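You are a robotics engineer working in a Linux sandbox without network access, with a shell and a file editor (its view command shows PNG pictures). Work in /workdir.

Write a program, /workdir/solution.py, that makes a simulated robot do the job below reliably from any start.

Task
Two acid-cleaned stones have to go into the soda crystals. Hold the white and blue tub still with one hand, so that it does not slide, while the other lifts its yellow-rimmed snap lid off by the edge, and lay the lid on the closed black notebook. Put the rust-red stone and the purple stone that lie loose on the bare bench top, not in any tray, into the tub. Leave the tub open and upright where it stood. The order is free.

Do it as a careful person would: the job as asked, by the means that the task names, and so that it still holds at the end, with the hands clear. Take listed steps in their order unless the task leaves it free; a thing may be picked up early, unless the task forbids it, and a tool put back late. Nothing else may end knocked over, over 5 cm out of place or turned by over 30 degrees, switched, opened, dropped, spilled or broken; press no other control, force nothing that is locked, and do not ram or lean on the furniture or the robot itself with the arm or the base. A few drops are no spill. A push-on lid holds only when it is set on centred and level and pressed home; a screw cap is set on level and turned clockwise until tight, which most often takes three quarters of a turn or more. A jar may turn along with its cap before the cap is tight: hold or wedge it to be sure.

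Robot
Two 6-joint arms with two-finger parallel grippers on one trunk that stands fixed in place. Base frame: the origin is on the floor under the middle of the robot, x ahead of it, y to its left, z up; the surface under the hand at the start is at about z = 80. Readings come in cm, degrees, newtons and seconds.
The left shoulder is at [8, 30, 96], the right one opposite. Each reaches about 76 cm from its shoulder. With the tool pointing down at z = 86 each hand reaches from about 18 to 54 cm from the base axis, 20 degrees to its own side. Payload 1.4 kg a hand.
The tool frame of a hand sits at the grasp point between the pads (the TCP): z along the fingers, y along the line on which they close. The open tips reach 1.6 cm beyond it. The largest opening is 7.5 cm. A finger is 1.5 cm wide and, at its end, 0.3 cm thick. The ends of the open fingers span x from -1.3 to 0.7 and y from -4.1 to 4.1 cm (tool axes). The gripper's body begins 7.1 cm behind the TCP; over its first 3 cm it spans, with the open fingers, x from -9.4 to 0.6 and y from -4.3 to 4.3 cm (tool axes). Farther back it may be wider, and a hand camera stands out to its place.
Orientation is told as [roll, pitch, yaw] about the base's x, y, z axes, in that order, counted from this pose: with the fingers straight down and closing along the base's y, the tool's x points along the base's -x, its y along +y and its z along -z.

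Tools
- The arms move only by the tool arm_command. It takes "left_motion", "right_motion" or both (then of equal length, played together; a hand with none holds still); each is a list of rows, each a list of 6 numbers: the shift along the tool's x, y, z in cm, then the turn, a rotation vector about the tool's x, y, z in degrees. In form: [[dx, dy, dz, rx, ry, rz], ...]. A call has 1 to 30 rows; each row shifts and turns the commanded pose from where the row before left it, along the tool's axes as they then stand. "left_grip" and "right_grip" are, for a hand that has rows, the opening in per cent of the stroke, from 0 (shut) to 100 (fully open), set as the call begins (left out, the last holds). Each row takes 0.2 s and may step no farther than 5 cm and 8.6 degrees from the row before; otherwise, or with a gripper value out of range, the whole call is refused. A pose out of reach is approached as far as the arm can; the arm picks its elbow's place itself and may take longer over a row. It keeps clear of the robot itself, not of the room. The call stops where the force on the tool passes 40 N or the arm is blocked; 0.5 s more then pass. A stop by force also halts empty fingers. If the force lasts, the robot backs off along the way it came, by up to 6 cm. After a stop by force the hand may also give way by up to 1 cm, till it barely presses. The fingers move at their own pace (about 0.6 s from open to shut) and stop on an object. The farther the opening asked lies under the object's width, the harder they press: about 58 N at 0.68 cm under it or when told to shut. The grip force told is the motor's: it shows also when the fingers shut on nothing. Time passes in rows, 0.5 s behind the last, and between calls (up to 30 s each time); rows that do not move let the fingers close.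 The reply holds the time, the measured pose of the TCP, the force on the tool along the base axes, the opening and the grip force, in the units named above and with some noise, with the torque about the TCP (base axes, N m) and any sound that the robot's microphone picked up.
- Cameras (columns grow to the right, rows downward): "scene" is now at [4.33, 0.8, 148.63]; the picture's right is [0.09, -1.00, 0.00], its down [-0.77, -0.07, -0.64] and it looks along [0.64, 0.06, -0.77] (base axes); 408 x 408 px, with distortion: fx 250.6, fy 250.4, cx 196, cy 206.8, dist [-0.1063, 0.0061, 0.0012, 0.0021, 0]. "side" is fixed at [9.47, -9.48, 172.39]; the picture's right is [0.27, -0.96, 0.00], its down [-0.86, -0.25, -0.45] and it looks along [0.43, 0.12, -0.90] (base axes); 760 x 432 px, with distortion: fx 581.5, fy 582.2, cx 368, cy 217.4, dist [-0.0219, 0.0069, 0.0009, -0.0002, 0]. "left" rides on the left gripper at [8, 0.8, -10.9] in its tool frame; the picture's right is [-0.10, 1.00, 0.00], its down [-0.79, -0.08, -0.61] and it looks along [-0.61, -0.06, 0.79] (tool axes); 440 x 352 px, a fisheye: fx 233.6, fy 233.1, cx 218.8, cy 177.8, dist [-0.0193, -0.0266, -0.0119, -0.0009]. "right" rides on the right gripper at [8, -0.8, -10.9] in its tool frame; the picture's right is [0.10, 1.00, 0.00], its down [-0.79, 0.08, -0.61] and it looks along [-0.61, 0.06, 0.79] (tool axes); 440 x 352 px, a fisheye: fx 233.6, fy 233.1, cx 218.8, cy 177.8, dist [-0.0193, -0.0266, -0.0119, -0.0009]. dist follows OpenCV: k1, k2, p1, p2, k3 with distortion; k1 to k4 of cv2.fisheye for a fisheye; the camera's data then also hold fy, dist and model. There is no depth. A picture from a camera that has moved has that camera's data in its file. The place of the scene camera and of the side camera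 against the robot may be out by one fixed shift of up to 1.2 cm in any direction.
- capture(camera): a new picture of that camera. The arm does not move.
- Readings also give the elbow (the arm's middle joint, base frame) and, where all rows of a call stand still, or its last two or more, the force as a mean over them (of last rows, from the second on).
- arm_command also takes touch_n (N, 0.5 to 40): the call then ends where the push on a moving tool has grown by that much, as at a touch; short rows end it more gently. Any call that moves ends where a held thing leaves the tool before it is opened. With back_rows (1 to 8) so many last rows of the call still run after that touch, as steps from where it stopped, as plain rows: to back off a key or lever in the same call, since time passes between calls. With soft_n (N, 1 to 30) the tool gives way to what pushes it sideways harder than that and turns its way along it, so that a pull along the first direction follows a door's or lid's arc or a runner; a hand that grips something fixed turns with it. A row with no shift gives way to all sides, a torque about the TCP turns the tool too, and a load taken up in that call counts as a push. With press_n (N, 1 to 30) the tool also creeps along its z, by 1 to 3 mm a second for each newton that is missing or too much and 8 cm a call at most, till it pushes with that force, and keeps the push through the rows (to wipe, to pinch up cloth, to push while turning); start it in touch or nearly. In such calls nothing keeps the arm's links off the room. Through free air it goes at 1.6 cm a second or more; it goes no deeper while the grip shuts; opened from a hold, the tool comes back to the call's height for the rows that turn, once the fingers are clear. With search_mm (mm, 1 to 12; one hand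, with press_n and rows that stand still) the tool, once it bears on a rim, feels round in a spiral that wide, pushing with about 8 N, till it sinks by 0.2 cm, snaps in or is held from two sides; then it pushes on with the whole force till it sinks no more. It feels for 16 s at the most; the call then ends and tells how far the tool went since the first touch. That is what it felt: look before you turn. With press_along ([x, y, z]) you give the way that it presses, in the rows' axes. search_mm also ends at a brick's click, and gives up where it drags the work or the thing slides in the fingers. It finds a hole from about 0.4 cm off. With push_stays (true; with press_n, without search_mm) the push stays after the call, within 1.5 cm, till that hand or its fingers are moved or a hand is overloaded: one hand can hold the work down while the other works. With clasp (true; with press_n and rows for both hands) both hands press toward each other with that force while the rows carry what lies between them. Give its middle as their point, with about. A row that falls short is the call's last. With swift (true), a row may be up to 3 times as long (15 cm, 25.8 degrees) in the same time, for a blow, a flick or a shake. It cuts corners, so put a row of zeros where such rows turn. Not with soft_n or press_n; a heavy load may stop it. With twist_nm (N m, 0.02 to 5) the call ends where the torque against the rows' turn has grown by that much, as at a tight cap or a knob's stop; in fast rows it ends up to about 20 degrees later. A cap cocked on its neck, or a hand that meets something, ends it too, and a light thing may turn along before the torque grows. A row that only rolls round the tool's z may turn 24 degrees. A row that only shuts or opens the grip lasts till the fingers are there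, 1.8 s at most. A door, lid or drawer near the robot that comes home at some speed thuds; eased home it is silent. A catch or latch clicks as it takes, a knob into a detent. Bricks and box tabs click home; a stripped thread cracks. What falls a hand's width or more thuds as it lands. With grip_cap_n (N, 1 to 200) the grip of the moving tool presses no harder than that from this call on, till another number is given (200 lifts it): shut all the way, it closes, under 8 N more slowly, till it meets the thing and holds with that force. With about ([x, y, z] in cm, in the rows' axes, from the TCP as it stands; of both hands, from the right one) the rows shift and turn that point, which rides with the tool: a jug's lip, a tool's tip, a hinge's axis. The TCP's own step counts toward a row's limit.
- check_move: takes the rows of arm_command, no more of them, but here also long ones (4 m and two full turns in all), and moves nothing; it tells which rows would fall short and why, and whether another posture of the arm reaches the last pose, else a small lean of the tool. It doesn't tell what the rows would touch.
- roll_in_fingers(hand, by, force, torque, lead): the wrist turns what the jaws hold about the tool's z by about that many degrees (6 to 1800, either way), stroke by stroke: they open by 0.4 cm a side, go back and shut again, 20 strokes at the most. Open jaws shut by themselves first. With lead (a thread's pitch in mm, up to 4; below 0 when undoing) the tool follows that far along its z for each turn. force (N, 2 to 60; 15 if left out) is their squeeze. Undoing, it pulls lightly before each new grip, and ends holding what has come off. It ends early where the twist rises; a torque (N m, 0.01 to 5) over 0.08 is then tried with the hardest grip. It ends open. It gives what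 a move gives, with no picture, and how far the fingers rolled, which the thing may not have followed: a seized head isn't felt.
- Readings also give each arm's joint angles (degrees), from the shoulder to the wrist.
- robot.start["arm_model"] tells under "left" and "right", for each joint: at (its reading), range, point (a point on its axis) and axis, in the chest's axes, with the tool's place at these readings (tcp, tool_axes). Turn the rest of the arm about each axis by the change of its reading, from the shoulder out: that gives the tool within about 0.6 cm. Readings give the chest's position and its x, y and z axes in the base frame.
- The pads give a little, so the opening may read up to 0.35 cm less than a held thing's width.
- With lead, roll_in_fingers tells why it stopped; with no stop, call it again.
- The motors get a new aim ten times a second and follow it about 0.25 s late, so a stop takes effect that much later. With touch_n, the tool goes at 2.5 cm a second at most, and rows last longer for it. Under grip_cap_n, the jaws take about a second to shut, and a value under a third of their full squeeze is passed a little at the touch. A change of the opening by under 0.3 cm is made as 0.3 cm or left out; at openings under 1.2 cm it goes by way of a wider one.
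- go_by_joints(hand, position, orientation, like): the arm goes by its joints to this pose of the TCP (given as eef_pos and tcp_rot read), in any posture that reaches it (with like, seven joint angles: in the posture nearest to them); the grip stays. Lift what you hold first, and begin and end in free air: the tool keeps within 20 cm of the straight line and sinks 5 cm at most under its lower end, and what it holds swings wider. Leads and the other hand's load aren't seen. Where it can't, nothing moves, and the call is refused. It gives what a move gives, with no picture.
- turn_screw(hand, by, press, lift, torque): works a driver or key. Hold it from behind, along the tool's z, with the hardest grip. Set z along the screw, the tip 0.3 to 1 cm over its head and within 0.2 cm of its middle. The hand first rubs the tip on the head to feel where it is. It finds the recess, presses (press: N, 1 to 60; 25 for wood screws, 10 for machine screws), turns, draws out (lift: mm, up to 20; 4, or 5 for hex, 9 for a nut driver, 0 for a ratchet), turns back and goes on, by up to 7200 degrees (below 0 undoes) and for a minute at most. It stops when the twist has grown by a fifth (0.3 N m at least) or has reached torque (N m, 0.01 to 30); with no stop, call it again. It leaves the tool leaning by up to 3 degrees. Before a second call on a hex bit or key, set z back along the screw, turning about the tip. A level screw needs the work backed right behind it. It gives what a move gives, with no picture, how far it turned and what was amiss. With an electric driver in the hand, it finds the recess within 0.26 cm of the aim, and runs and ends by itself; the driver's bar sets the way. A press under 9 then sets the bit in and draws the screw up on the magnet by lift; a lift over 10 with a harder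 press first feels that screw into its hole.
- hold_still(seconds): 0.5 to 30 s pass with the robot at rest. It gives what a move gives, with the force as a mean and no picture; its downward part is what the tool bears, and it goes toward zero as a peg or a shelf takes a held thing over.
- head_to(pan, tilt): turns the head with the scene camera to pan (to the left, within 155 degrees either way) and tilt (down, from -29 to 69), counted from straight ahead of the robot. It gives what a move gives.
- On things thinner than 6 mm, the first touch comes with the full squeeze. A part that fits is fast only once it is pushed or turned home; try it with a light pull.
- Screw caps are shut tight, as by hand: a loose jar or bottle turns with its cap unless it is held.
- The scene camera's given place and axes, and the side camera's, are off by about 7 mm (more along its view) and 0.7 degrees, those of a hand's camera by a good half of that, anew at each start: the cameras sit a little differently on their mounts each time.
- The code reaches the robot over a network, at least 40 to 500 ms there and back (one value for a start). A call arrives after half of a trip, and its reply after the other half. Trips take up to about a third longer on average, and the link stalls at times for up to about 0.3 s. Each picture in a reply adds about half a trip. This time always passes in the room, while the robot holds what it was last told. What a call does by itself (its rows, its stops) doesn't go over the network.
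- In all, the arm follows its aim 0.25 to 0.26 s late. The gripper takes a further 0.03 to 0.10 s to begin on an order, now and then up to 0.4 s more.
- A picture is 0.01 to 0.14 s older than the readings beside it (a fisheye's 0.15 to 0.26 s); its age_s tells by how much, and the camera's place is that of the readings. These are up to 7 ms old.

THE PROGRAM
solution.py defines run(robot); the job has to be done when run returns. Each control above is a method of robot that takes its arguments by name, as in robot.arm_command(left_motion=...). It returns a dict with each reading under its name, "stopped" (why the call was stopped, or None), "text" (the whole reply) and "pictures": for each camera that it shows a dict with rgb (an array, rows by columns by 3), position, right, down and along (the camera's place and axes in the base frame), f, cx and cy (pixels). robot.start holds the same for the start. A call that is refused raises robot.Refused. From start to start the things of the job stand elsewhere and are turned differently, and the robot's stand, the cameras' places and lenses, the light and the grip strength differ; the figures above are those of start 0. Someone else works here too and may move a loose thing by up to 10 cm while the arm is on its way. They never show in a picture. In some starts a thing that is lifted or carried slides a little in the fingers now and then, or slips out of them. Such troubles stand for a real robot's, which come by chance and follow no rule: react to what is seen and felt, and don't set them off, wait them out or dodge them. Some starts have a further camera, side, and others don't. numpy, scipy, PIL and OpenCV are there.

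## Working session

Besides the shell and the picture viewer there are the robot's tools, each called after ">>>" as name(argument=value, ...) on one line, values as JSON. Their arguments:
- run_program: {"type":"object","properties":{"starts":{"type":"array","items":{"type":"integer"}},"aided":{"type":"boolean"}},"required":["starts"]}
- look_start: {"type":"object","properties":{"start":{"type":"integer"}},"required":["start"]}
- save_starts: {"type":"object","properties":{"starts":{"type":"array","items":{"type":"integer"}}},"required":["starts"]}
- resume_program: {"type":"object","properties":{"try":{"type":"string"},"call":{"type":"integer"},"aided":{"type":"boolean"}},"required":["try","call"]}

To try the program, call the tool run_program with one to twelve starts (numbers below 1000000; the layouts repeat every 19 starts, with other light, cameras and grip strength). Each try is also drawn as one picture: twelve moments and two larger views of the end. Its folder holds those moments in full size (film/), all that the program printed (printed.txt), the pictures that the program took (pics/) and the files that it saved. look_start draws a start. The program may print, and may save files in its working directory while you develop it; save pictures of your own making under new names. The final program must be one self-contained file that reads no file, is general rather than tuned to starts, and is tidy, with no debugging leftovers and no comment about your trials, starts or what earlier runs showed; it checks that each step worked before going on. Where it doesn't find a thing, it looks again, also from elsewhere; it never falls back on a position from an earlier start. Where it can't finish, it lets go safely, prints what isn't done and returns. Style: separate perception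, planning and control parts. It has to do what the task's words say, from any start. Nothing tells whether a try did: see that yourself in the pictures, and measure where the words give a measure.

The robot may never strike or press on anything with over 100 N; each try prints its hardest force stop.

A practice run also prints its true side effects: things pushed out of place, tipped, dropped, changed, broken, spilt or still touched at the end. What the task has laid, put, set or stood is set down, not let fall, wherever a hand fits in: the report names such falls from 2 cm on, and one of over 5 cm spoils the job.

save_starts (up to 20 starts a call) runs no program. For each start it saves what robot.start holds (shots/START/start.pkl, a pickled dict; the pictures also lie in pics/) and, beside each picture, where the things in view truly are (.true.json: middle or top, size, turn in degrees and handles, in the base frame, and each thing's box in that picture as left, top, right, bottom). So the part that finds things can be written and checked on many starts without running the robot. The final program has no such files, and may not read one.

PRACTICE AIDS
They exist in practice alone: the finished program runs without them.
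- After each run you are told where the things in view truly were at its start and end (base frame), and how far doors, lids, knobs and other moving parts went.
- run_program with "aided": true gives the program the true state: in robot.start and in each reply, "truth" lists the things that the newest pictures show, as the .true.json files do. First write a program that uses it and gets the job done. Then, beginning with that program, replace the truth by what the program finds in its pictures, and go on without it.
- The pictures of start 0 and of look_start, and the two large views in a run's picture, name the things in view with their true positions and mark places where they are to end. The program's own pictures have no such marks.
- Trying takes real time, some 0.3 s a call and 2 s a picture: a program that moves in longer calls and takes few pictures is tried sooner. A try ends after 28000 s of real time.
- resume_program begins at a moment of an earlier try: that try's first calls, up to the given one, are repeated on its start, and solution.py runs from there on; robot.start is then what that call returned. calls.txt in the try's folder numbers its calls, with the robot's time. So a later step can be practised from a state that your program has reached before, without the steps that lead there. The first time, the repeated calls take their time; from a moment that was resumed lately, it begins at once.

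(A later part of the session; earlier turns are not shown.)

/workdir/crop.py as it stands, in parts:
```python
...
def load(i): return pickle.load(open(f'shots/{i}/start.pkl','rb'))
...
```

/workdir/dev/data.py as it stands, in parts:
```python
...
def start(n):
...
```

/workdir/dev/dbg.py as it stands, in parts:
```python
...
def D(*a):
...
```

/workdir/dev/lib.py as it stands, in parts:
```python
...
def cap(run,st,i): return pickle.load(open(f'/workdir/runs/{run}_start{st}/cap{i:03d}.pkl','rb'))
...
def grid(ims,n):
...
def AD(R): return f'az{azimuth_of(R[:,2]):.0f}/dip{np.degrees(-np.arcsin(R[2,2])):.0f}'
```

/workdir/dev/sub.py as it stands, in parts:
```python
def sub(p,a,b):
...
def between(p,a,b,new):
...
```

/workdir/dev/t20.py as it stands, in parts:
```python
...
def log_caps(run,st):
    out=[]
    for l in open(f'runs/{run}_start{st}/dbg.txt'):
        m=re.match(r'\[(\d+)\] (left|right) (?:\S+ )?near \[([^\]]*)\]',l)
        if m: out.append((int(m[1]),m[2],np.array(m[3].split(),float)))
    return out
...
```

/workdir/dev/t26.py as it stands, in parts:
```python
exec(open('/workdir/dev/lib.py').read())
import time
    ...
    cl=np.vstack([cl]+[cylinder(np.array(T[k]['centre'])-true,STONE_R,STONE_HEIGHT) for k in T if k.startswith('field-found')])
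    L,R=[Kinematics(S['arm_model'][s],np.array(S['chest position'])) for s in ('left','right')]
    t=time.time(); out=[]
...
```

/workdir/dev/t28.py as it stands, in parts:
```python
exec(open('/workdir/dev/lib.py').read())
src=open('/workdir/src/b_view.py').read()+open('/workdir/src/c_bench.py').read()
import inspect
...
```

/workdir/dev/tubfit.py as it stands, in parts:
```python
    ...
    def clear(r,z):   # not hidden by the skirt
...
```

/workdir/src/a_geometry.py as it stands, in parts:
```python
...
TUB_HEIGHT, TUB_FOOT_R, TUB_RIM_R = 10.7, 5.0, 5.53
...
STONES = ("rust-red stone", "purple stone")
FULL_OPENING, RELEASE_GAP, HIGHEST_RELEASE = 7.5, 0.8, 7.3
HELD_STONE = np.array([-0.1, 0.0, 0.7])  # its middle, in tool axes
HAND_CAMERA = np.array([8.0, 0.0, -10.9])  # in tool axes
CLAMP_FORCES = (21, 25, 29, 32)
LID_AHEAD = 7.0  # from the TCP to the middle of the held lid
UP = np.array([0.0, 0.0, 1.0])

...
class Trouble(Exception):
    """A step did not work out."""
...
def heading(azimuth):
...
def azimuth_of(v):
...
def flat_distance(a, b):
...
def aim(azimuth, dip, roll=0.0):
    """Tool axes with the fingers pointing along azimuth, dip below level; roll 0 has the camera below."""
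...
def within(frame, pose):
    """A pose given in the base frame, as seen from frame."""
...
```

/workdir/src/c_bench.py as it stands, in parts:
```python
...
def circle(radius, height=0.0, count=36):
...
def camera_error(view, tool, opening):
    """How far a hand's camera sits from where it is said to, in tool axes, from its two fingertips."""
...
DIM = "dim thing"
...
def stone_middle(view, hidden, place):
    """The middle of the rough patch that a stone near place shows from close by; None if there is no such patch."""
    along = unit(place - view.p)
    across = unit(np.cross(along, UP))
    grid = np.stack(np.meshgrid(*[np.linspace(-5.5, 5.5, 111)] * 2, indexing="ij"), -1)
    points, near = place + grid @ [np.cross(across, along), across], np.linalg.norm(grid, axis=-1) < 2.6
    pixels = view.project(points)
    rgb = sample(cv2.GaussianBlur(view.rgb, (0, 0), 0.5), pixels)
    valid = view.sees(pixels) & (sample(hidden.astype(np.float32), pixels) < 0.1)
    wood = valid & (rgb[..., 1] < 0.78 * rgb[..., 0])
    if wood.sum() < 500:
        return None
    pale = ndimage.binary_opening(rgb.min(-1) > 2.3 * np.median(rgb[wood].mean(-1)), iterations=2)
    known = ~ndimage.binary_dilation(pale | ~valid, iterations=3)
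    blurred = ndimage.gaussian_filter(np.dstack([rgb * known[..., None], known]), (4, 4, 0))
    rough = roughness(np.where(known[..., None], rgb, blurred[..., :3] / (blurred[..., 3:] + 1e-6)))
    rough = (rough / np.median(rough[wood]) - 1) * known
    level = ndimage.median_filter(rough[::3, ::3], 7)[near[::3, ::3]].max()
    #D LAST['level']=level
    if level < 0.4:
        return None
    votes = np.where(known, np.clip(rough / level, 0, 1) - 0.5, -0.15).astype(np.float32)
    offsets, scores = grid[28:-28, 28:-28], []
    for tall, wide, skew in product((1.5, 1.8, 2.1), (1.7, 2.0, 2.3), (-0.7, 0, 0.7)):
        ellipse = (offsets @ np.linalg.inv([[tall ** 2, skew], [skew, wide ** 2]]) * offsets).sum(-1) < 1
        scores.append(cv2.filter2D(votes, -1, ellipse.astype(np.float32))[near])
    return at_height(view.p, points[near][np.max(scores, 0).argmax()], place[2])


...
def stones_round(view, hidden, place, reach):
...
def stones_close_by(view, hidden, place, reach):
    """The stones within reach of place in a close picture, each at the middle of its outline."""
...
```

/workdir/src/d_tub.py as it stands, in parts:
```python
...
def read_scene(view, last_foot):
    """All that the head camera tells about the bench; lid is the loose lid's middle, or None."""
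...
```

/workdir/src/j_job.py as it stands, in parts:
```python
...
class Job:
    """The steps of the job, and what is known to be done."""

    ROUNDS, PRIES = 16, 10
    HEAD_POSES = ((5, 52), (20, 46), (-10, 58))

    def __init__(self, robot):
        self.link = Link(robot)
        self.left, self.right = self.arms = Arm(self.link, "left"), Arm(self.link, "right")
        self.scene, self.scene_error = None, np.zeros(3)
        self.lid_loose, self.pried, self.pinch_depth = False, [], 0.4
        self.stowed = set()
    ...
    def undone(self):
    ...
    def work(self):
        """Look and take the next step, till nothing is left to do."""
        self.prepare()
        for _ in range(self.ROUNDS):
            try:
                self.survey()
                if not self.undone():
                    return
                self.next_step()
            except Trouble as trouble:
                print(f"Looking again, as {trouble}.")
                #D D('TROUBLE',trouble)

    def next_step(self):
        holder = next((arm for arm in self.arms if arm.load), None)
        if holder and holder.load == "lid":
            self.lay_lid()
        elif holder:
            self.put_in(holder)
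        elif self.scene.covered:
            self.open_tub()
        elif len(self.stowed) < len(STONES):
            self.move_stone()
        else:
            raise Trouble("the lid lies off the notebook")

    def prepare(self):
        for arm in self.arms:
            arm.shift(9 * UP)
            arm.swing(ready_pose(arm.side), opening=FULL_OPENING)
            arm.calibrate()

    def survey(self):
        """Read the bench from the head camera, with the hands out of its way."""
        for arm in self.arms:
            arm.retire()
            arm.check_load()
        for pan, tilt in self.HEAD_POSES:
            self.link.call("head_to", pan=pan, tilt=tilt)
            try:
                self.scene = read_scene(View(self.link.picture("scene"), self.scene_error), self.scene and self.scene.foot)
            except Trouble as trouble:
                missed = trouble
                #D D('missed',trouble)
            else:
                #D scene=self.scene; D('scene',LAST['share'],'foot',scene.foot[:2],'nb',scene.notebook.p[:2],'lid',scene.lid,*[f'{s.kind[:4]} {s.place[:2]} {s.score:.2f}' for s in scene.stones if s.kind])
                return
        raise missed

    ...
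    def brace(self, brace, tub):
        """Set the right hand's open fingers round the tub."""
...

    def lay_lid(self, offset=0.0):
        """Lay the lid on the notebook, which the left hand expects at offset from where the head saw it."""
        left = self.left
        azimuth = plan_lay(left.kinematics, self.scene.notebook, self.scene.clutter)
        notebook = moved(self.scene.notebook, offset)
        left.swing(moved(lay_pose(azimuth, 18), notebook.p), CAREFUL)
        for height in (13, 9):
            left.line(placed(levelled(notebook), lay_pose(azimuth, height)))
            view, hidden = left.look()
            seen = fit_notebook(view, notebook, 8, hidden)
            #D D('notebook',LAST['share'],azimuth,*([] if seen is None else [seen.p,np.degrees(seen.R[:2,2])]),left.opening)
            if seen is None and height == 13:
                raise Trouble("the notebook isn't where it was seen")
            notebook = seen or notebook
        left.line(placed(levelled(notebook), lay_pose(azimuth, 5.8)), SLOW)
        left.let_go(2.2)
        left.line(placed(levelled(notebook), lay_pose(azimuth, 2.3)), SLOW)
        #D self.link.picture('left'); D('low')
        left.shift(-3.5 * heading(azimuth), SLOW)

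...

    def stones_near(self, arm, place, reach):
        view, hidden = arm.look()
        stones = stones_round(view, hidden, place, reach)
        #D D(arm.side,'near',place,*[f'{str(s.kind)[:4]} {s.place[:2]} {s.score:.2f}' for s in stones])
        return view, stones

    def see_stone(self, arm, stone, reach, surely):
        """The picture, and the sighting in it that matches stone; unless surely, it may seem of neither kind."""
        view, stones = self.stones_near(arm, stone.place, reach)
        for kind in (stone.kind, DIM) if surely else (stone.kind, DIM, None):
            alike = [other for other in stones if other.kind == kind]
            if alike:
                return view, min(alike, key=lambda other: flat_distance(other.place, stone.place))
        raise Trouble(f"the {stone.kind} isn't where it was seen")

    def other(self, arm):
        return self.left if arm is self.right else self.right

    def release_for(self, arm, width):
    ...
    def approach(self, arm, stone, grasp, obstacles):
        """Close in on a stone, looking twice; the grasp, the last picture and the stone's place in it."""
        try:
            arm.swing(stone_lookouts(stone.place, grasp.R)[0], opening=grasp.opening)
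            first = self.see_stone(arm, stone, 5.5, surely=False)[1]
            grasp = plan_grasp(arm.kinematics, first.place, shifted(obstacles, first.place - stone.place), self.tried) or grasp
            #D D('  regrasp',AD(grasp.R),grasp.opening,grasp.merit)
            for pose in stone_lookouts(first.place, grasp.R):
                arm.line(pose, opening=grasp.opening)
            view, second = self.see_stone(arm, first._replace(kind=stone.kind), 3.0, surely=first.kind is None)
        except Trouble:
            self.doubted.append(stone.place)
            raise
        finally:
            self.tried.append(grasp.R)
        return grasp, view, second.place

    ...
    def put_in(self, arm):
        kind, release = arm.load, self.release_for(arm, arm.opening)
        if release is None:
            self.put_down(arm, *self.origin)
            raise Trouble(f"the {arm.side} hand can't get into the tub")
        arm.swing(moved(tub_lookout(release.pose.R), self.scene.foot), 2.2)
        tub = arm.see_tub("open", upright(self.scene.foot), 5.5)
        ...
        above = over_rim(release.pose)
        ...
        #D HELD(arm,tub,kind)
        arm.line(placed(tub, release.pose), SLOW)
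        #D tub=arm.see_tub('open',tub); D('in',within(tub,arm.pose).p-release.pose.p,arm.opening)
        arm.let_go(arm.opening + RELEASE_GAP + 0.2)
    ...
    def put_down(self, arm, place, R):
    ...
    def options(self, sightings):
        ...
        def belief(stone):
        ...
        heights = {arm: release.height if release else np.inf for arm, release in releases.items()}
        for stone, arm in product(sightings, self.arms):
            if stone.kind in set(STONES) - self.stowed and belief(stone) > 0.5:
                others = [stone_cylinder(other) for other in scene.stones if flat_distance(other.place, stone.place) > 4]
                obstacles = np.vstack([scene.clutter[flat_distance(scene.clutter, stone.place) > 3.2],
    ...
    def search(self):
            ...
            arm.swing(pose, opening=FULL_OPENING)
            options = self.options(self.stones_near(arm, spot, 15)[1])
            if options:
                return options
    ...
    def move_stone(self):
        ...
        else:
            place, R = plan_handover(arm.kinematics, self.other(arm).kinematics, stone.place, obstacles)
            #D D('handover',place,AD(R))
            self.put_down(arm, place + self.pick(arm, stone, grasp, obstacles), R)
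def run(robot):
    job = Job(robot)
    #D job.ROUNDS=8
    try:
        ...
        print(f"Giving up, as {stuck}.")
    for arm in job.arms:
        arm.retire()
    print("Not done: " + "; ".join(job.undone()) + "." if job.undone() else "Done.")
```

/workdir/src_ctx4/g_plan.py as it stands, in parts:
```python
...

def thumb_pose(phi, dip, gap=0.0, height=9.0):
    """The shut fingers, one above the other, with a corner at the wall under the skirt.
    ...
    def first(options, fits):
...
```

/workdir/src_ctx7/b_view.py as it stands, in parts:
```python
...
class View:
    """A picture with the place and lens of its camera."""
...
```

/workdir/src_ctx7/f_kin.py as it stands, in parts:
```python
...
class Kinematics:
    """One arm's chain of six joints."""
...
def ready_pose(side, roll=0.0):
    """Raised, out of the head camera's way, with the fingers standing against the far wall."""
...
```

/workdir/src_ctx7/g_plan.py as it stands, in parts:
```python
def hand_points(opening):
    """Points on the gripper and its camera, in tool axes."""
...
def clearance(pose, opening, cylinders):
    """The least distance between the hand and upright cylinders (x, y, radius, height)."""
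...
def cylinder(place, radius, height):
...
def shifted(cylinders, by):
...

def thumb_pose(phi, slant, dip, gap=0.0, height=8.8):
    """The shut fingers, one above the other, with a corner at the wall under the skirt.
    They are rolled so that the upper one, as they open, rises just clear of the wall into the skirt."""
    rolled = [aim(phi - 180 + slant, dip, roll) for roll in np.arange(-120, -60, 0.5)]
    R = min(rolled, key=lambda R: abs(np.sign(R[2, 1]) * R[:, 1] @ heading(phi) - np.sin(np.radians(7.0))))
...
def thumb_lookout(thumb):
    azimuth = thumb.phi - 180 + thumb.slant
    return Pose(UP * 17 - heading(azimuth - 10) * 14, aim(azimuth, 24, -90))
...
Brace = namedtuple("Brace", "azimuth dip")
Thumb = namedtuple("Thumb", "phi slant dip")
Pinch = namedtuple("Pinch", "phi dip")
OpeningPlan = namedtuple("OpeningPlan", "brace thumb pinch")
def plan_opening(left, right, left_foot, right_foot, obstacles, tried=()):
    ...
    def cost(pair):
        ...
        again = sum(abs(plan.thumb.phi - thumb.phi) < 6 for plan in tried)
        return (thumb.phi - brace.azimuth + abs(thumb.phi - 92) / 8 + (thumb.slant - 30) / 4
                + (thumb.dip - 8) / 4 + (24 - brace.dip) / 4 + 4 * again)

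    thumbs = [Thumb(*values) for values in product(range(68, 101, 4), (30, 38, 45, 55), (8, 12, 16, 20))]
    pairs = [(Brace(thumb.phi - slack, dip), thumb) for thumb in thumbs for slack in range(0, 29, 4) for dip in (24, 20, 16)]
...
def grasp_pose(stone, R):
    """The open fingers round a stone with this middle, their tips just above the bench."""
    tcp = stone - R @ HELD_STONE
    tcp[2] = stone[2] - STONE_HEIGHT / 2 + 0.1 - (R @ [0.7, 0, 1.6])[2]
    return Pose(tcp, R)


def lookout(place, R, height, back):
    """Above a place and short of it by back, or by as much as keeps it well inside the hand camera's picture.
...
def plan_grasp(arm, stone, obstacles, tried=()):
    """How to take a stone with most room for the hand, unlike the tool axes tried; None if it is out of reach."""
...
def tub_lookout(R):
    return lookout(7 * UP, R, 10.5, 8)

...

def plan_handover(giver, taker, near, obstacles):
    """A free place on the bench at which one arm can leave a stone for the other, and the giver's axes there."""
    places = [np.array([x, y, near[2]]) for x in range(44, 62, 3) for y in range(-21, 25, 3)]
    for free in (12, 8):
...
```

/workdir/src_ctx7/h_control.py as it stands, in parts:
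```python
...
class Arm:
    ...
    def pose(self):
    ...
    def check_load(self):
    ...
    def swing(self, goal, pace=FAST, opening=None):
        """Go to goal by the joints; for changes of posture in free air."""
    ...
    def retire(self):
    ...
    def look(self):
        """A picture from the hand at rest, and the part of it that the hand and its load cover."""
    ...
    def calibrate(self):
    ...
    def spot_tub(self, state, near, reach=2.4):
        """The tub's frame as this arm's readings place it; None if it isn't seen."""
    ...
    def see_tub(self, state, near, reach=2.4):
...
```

```bash
cd /workdir && sed -n '/^\[3[4-9]\]/p;/^\[4[0-9]\]/p;/^\[5[5-8]\]/p' runs/047_start2/dbg.txt | grep -E "near|pick|touch|at stone|regrasp" | cut -c1-150; python3 dev/multi.py 4 0.85 047:2:39 047:2:40 047:2:47 047:2:48 047:2:57 047:2:58 047:16:45 047:16:46
```

```text
[35] right near [56.9 -0.3 80. ] 
[36] right near [ 44. -12. 80.] 
[37] right near [ 62. -12. 80.] purp [56.15 1.53] 1.00 
[37] pick purple stone left az-70/dip52 7.50 0.19 direct 
[38] left near [56.15 1.53 81.4 ] purp [58.12 2.42] 0.97 | J[44.9 0.7 83.1]/6
[38] regrasp az-68/dip52 7.50 -0.16 
[39] left near [58.12 2.42 81.4 ] dim [57.81 2.5 ] 0.79 dim [57.61 5.37] 0.65 
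[39] touch 82.33 [0.11 0.06] [-2. 2. 7.] 
[40] at stone [ 0.1 -0.02 0. ] | J[44.9 0.7 83.1]/5
[43] right near [56.91 -0.29 80. ] 
[44] right near [ 44. -12. 80.] 
[45] right near [ 62. -12. 80.] purp [56.1 1.49] 1.00 
[45] pick purple stone right az82/dip46 7.50 -0.97 direct 
[46] right near [56.1 1.49 81.4 ] purp [58.27 3.55] 1.00 | J[44.9 0.7 83.0]/5
[46] regrasp az83/dip37 7.50 -2.47 
[47] right near [58.27 3.55 81.4 ] purp [58.39 3.42] 0.98 
[47] touch 82.34 [0.73 0.12 0.1 ] [-7. -4. 6.] | J[45.0 0.7 83.0]/5
[48] at stone [-0.22 -0.03 0.01] 
[55] right near [ 62. -12. 80.] purp [56.21 1.61] 1.00 
[55] pick purple stone left az-70/dip52 7.50 -1.64 direct 
[56] left near [56.21 1.61 81.4 ] purp [58.11 2.38] 0.99 
[56] regrasp az-68/dip52 7.50 -1.96 
[57] left near [58.11 2.38 81.4 ] dim [57.95 2.46] 0.78 dim [57.82 5.19] 0.65 
[57] touch 80.01 [0.4 0.28 0.38 0.12 0.34 0.28 0.18 0.14 0.24 0.1 0.04] [-6. 3. 14.] | J[45.0 0.7 82.9]/5
[58] at stone [-0.51 -0.09 0.51] | J[45.0 0.7 82.9]/4
```

View /workdir/v/a.png

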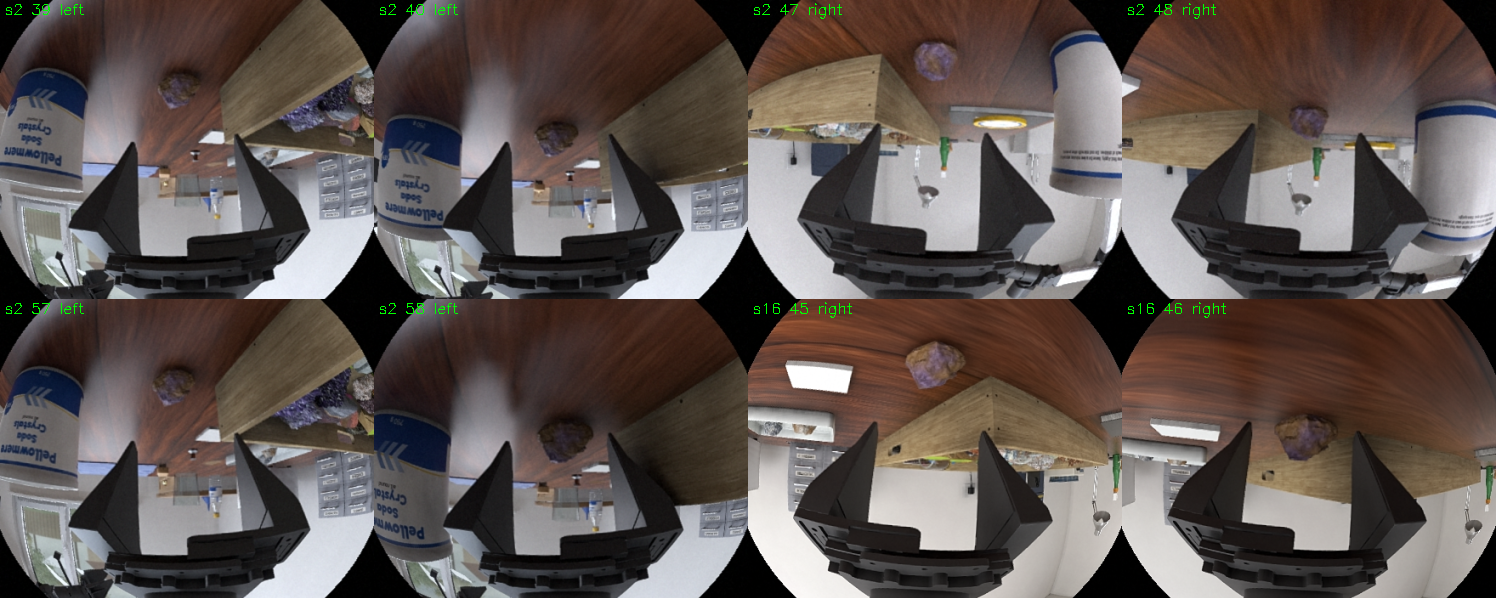

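```bash
cd /workdir && cat dev/data.py; python3 - <<'E'
import json
j=json.load(open('/workdir/shots/2/pics/000_scene.true.json'))
T=j if isinstance(j,list) else j.get('things',j)
for t in T: print(t['name'][:22],t.get('centre'),t.get('size'),t.get('yaw'),end=' | ')
E
```

```text
import json,glob,pickle
def start(n):
    S=pickle.load(open(f'/workdir/shots/{n}/start.pkl','rb')); T={}
    for f in glob.glob(f'/workdir/shots/{n}/pics/*.true.json'):
        d=json.load(open(f)); d=d if isinstance(d,list) else d.get('things') or list(d.values())[0]
        for t in d: T[t['name']]=t
    return S,T
soda crystals tub [42.9, -0.4, 85.4] [11.0, 11.0, 10.7] 160.0 | field-found jasper [56.8, -21.0, 81.4] [4.8, 3.5, 2.8] -24.0 | field-found fluorite [57.6, 2.6, 81.4] [4.2, 3.6, 2.8] 76.0 | notebook [47.0, 30.0, 80.6] [15.5, 21.0, 1.3] -90.0 | red agate geode [66.5, 30.5, 81.9] [5.1, 5.3, 2.1] -90.0 | green stilbite note [66.2, 23.4, 80.8] None None | dark blue dyed geode h [66.1, 39.9, 81.7] [3.8, 3.3, 1.7] -90.0 | peach stilbite on basa [66.8, 23.2, 82.0] [3.4, 6.7, 2.4] -90.0 | narrow geode half [67.6, 33.2, 81.7] [3.1, 3.5, 1.8] -90.0 | lid [42.9, -0.4, 90.6] [11.8, 11.8, 1.0] 160.0 | pink geodes note [67.5, 40.3, 80.8] None None | steel pin magnet [69.0, -24.0, 81.3] [2.2, 2.2, 2.6] -90.0 | green bismuth note [67.4, 17.0, 80.8] None None | nail brush [66.0, -46.0, 81.7] [9.5, 3.6, 3.4] -80.0 | teal dyed geode half [68.7, 42.2, 81.7] [4.5, 3.3, 1.8] -90.0 | bismuth crystal [67.2, 15.6, 81.6] [2.3, 3.0, 1.5] -90.0 | 
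```

```bash
cd /workdir && python3 - <<'E'
exec(open('/workdir/dev/sub.py').read())
sub('c_bench.py','if level < 0.4:','if level < 0.5:')
sub('g_plan.py','''    """The open fingers round a stone with this middle, their tips just above the bench."""
    tcp = stone - R @ HELD_STONE
''','''    """The open fingers round a stone with this middle, their tips just above the bench.

    They reach a little past it, since a stone that is taken short is squeezed out."""
    tcp = stone + 0.7 * heading(azimuth_of(R[:, 2])) - R @ HELD_STONE
''')
sub('g_plan.py','''    return lookout(7 * UP, R, 10.5, 8)''','''    return lookout(TUB_HEIGHT * UP, R, 9.5, 4)''')
# thumb slant fixed
sub('g_plan.py','def thumb_pose(phi, slant, dip,','def thumb_pose(phi, dip,')
sub('g_plan.py','aim(phi - 180 + slant, dip, roll)','aim(phi - 180 + THUMB_SLANT, dip, roll)')
sub('g_plan.py','thumb.phi - 180 + thumb.slant','thumb.phi - 180 + THUMB_SLANT')
sub('g_plan.py','"phi slant dip"','"phi dip"')
sub('g_plan.py','''        return (thumb.phi - brace.azimuth + abs(thumb.phi - 92) / 8 + (thumb.slant - 30) / 4
                + (thumb.dip - 8) / 4 + (24 - brace.dip) / 4 + 4 * again)''','''        return thumb.phi - brace.azimuth + abs(thumb.phi - 92) / 8 + (thumb.dip - 8) / 4 + (24 - brace.dip) / 4 + 4 * again''')
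sub('g_plan.py','(30, 38, 45, 55), ','')
sub('a_geometry.py','CLAMP_FORCES = (21, 25, 29, 32)\n','CLAMP_FORCES = (21, 25, 29, 32)\nTHUMB_SLANT = 30  # between the prying fingers and the tub\'s radius\n')
E
cat > dev/t46.py <<'E'
# obstacle maps and planned grasps:  t46.py run:start
exec(open('/workdir/dev/lib.py').read())
ims=[]
for a in sys.argv[1:]:
    run,st=a.split(':'); S,T=start(int(st))
    L=open(f'runs/{run}_start{st}/dbg.txt').read().splitlines(); l=[l for l in L if ' scene ' in l and 'lid None' not in l][1]; i=int(l[1:l.index(']')])
    foot=np.r_[T['soda crystals tub']['centre'][:2],80]; sc=read_scene(View(cap(run,st,i)['pic']),foot); err=(foot-sc.foot)*[1,1,0]; sc=read_scene(View(cap(run,st,i)['pic'],err),foot)
    p=np.array(T['field-found fluorite']['centre']); obs=np.vstack([sc.clutter[flat_distance(sc.clutter,p)>3.2],cylinder(sc.foot,TUB_RIM_R,TUB_HEIGHT)])
    z=9; im=np.full((44*z,44*z,3),255,np.uint8); px=lambda q:(int((p[1]-q[1]+22)*z),int((p[0]-q[0]+18)*z))
    for c in obs: cv2.circle(im,px(c),int(c[2]*z),(0,0,0) if c[3]>5 else (150,150,150),-1)
    cv2.circle(im,px(p),18,(200,0,200),-1)
    for side,col in (('left',(0,0,255)),('right',(0,160,0))):
        k=Kinematics(S['arm_model'][side],np.array(S['chest position'])); g=plan_grasp(k,p,obs)
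        if g:
            P=grasp_pose(p,g.R); print(a,side,AD(g.R),g.opening,round(g.merit,1),'room %.1f'%clearance(P,g.opening,obs))
            for q in P.p+hand_points(g.opening)@P.R.T:
                if q[2]<88.5: cv2.circle(im,px(q),2,col,-1)
    ims.append(im)
grid(ims,4)
E
python3 dev/t46.py 047:2 047:16 047:11 047:13 047:4 047:8 047:6 047:1; python3 dev/t26.py 2>&1 | cut -c1-140
```

```text
047:2 left az-28/dip46 6.5 -1.6 room 0.5
047:2 right az52/dip52 7.5 1.3 room 1.4
047:16 left az-41/dip41 6.5 -5.6 room 0.0
047:16 right az25/dip52 7.5 0.2 room 0.6
047:11 left az29/dip46 7.5 2.9 room 2.7
047:11 right az35/dip37 7.5 1.7 room 3.0
047:13 right az25/dip37 6.5 -5.6 room 0.2
047:4 right az11/dip46 7.5 -0.3 room 0.6
047:8 right az36/dip41 7.5 2.4 room 2.8
047:6 right az15/dip41 7.5 2.7 room 5.9
047:1 right az13/dip52 7.5 4.0 room 9.4
0 [44. 16.] 92,24/92,8/108,8 84,24/84,8/108,8 92,24/92,8/108,8 84,24/84,8/100,8 0.1s
1 [63. 12.] 76,20/84,8/100,8 76,20/84,8/100,8 76,16/84,8/100,8 76,16/84,8/100,8 2.2s
2 [43. -0.] 92,24/92,8/108,8 84,24/84,8/100,8 92,24/92,8/108,8 84,24/84,8/100,8 0.1s
3 [44. 14.] 92,24/92,8/108,8 84,24/84,8/100,8 92,24/92,8/108,8 84,24/84,8/100,8 0.1s
4 [53. 17.] 88,24/88,8/104,8 88,24/88,8/104,8 84,24/84,8/100,8 84,24/84,8/100,8 1.5s
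5 [50. 11.] 92,24/92,8/108,8 84,24/84,8/100,8 92,24/92,8/108,8 84,24/84,8/100,8 0.2s
6 [64. 16.] 72,16/88,8/104,8 72,16/88,8/104,8 64,16/88,8/104,8 64,16/88,8/104,8 2.6s
7 [40.  9.] 92,24/92,8/108,8 84,24/84,8/100,8 92,24/92,8/108,8 84,24/84,8/100,8 0.1s
8 [49.  3.] 92,24/92,8/108,8 84,24/84,8/100,8 92,24/92,8/108,8 84,24/84,8/100,8 0.2s
9 [45. 22.] 92,24/92,8/116,8 84,24/84,8/116,8 92,24/92,8/108,8 84,24/84,8/108,8 0.3s
10 [50. 13.] 92,24/92,8/108,8 84,24/84,8/100,8 92,24/92,8/108,8 84,24/84,8/100,8 0.1s
11 [44. 12.] 92,24/92,8/108,8 84,24/84,8/100,8 92,24/92,8/108,8 84,24/84,8/100,8 0.1s
12 [44. 17.] 92,24/92,8/108,8 84,24/84,8/108,8 92,24/92,8/108,8 84,24/84,8/100,8 0.1s
13 [47. -0.] 92,24/92,8/108,8 84,24/84,8/100,8 92,24/92,8/108,8 84,24/84,8/100,8 0.1s
14 [43. 12.] 92,24/92,8/108,8 84,24/84,8/100,8 92,24/92,8/108,8 84,24/84,8/100,8 0.1s
15 [56.  7.] 88,24/88,8/104,8 80,24/80,8/96,8 84,24/84,8/100,8 84,24/84,8/100,8 0.9s
16 [44.  0.] 92,24/92,8/108,8 84,24/84,8/100,8 92,24/92,8/108,8 84,24/84,8/100,8 0.2s
17 [42. 13.] 92,24/92,8/108,8 84,24/84,8/100,8 92,24/92,8/108,8 84,24/84,8/100,8 0.3s
18 [56. 14.] 84,24/84,8/100,8 84,24/84,8/100,8 80,24/80,8/104,8 80,24/80,8/104,8 1.1s
```

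View /workdir/v/a.png

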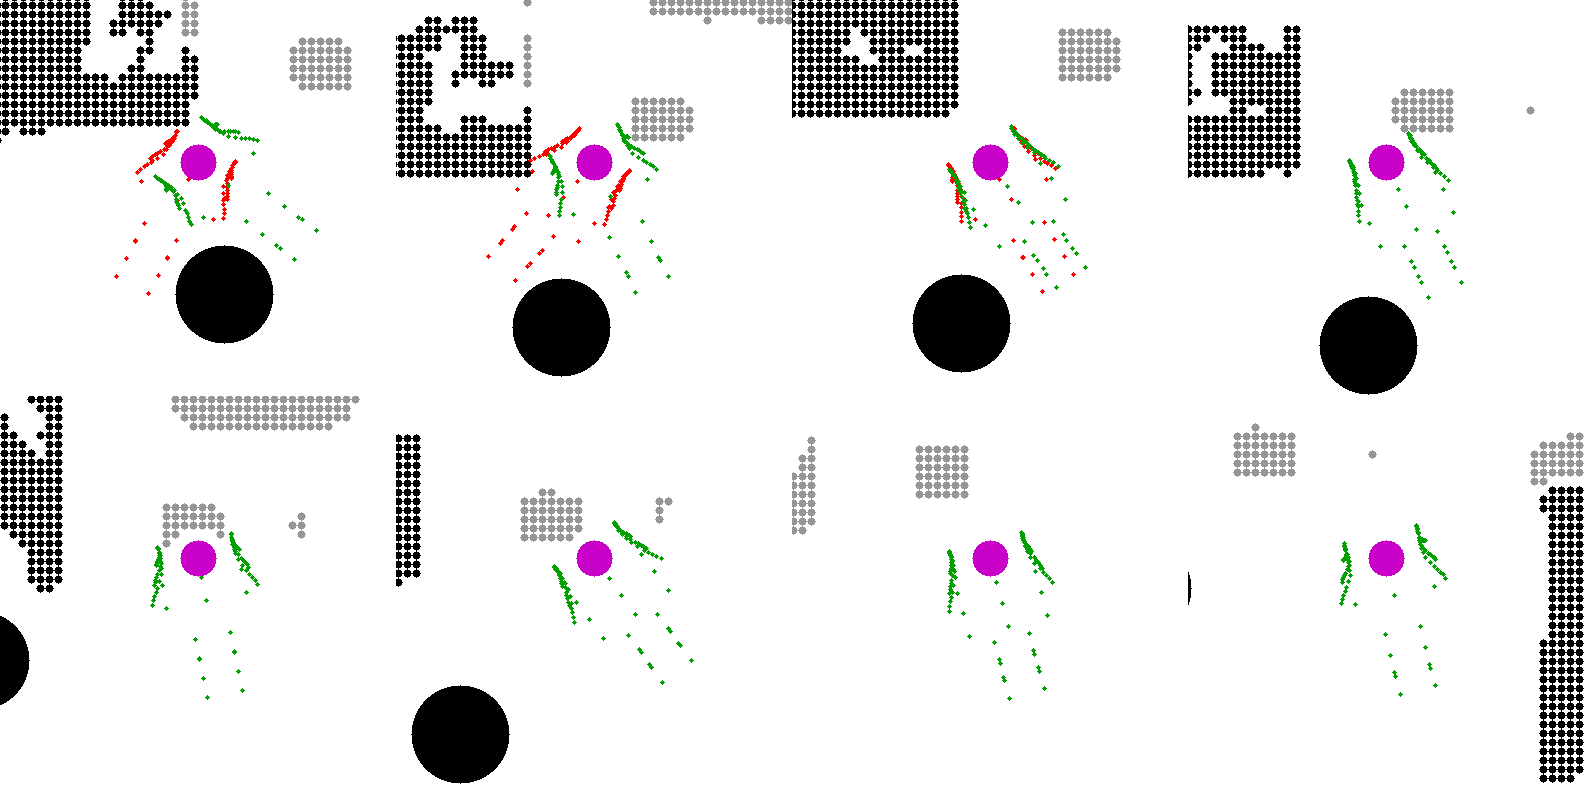

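```bash
cd /workdir && grep -h "camera error" runs/04*/dbg.txt | grep -c None; grep -h "camera error" runs/04*/dbg.txt | wc -l; python3 - <<'E'
exec(open('/workdir/dev/sub.py').read())
between('j_job.py','    def stones_near(','    def other(','''    def see_stone(self, arm, stone, reach, surely):
        """The picture, and the sighting in it that matches stone; unless surely, it may seem of neither kind."""
        view, hidden = arm.look()
        stones = stones_close_by(view, hidden, stone.place, reach)
        #D D(arm.side,'near',stone.place,*[f'{str(s.kind)[:4]} {s.place[:2]}' for s in stones])
        for kind in (stone.kind, DIM) if surely else (stone.kind, DIM, None):
            alike = [other for other in stones if other.kind == kind]
            if alike:
                return view, min(alike, key=lambda other: flat_distance(other.place, stone.place))
        raise Trouble(f"the {stone.kind} isn't where it was seen")

''')
sub('j_job.py','''            grasp = plan_grasp(arm.kinematics, first.place, shifted(obstacles, first.place - stone.place), self.tried) or grasp
''','''            # The stone may have been moved, or this arm's readings may place everything a little aside.
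            obstacles = np.vstack([obstacles, shifted(obstacles, first.place - stone.place)])
            grasp = plan_grasp(arm.kinematics, first.place, obstacles, self.tried) or grasp
''')
sub('j_job.py','first._replace(kind=stone.kind), 3.0,','first._replace(kind=stone.kind), 3.5,')
sub('j_job.py','''            options = self.options(self.stones_near(arm, spot, 15)[1])
''','''            stones = stones_round(*arm.look(), spot, 15)
            #D D(arm.side,'near',spot,*[f'{str(s.kind)[:4]} {s.place[:2]} {s.score:.2f}' for s in stones])
            options = self.options(stones)
''')
sub('j_job.py','''        for stone, arm in product(sightings, self.arms):
            if stone.kind in set(STONES) - self.stowed and belief(stone) > 0.5:
''','''        likeliest = {stone.kind: stone for stone in sorted(sightings, key=belief)}
        for stone, arm in product(likeliest.values(), self.arms):
            if stone.kind in set(STONES) - self.stowed and belief(stone) > 0.5:
''')
sub('j_job.py',"#D tub=arm.see_tub('open',tub); D('in',within(tub,arm.pose).p-release.pose.p,arm.opening)","#D t=arm.spot_tub('open',tub); t and D('in',within(t,arm.pose).p-release.pose.p,arm.opening)")
sub('j_job.py',"stone.place, obstacles)\n            #D D('handover'","stone.place, obstacles, self.scene.front)\n            #D D('handover'")
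sub('g_plan.py','def plan_handover(giver, taker, near, obstacles):','def plan_handover(giver, taker, near, obstacles, front):')
sub('g_plan.py','np.array([x, y, near[2]]) for x in range(44, 62, 3)','np.array([x, y, near[2]]) for x in np.arange(max(44, front + 7), 62, 3)')
sub('j_job.py','''    def lay_lid(self, offset=0.0):''','''    def lay_lid(self, offset=0.0, insist=True):''')
sub('j_job.py','if seen is None and height == 13:','if seen is None and height == 13 and insist:')
sub('j_job.py','''    def next_step(self):''','''    def leave(self):
        """Set down what a hand still holds, and take both hands clear."""
        for arm, step in product(self.arms, (self.unload, Arm.retire)):
            try:
                step(arm)
            except Trouble as trouble:
                print(f"On leaving, {trouble}.")

    def unload(self, arm):
        if arm.load == "lid":
            self.lay_lid(insist=False)
        elif arm.load:
            self.put_down(arm, *self.origin)

    def next_step(self):''')
sub('j_job.py','''    for arm in job.arms:
        arm.retire()
    print(''','''    job.leave()
    print(''')
between('j_job.py','        self.prepare()\n','    def leave','''        for _ in range(self.ROUNDS):
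            try:
                self.prepare()
                self.survey()
                if not self.undone():
                    return
                self.next_step()
            except Trouble as trouble:
                print(f"Looking again, as {trouble}.")
                #D D('TROUBLE',trouble)

''')
between('j_job.py','    def prepare(','    def survey','''    def prepare(self):
        """Take the hands clear, and learn how their cameras sit."""
        for arm in self.arms:
            arm.retire()
            arm.check_load()
            arm.calibrate()

''')
sub('j_job.py','''        """Read the bench from the head camera, with the hands out of its way."""
        for arm in self.arms:
            arm.retire()
            arm.check_load()
''','''        """Read the bench from the head camera."""
''')
sub('j_job.py','''        self.survey()
        self.scene_error =''','''        self.prepare()
        self.survey()
        self.scene_error =''')
E
grep -n "def ready_pose" -A6 src/*.py; grep -n "calibrate" -A6 src/h_control.py | head -12
```

```text
0
58
src/f_kin.py:112:def ready_pose(side, roll=0.0):
src/f_kin.py-113-    """Raised, out of the head camera's way, with the fingers standing against the far wall."""
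src/f_kin.py-114-    sign = 1 if side == "left" else -1
src/f_kin.py-115-    return Pose(np.array([47.0, 36.0 * sign, 114.0]), aim(8 * sign, 15, roll))
src/f_kin.py-116-
147:    def calibrate(self):
148-        error = camera_error(self.look()[0], self.pose, self.opening)
149-        #D D('camera error',self.side,error)
150-        if error is not None:
151-            self.camera_error = self.camera_error + error
152-
153-    def spot_tub(self, state, near, reach=2.4):
```

```bash
cd /workdir && python3 - <<'E'
exec(open('/workdir/dev/sub.py').read())
between('h_control.py','    def calibrate(','    def spot_tub','''    def calibrate(self):
        """Learn from the open fingertips how the camera sits, unless that is known."""
        for roll in (0, 30):
            if self.camera_error.any() or self.load:
                return
            self.swing(ready_pose(self.side, roll), opening=FULL_OPENING)
            error = camera_error(self.look()[0], self.pose, self.opening)
            #D D('camera error',self.side,error)
            if error is not None:
                self.camera_error = error

''')
sub('j_job.py','ROUNDS, PRIES = 16, 10','ROUNDS, PRIES = 20, 10')
sub('j_job.py','#D job.ROUNDS=8','#D job.ROUNDS=10')
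E
dev/build.sh && sed -n '/^def paced_joint_path/,/^def ready/p' src/f_kin.py
```

```text
def paced_joint_path(kinematics, start, end, pace):
    fine = joint_path(kinematics, start, end, 12)
    return joint_path(kinematics, start, end, int(12 * max(map(pose_gap, fine, fine[1:])) / pace) + 1)[1:]


def rows_along(poses):
    """Rows for arm_command that lead from the first pose through the others."""
    steps = [within(start, end) for start, end in zip(poses, poses[1:])]
    return [[float(a) for a in np.r_[step.p, np.degrees(turn_vector(step.R))]] for step in steps]


def ready_pose(side, roll=0.0):
```

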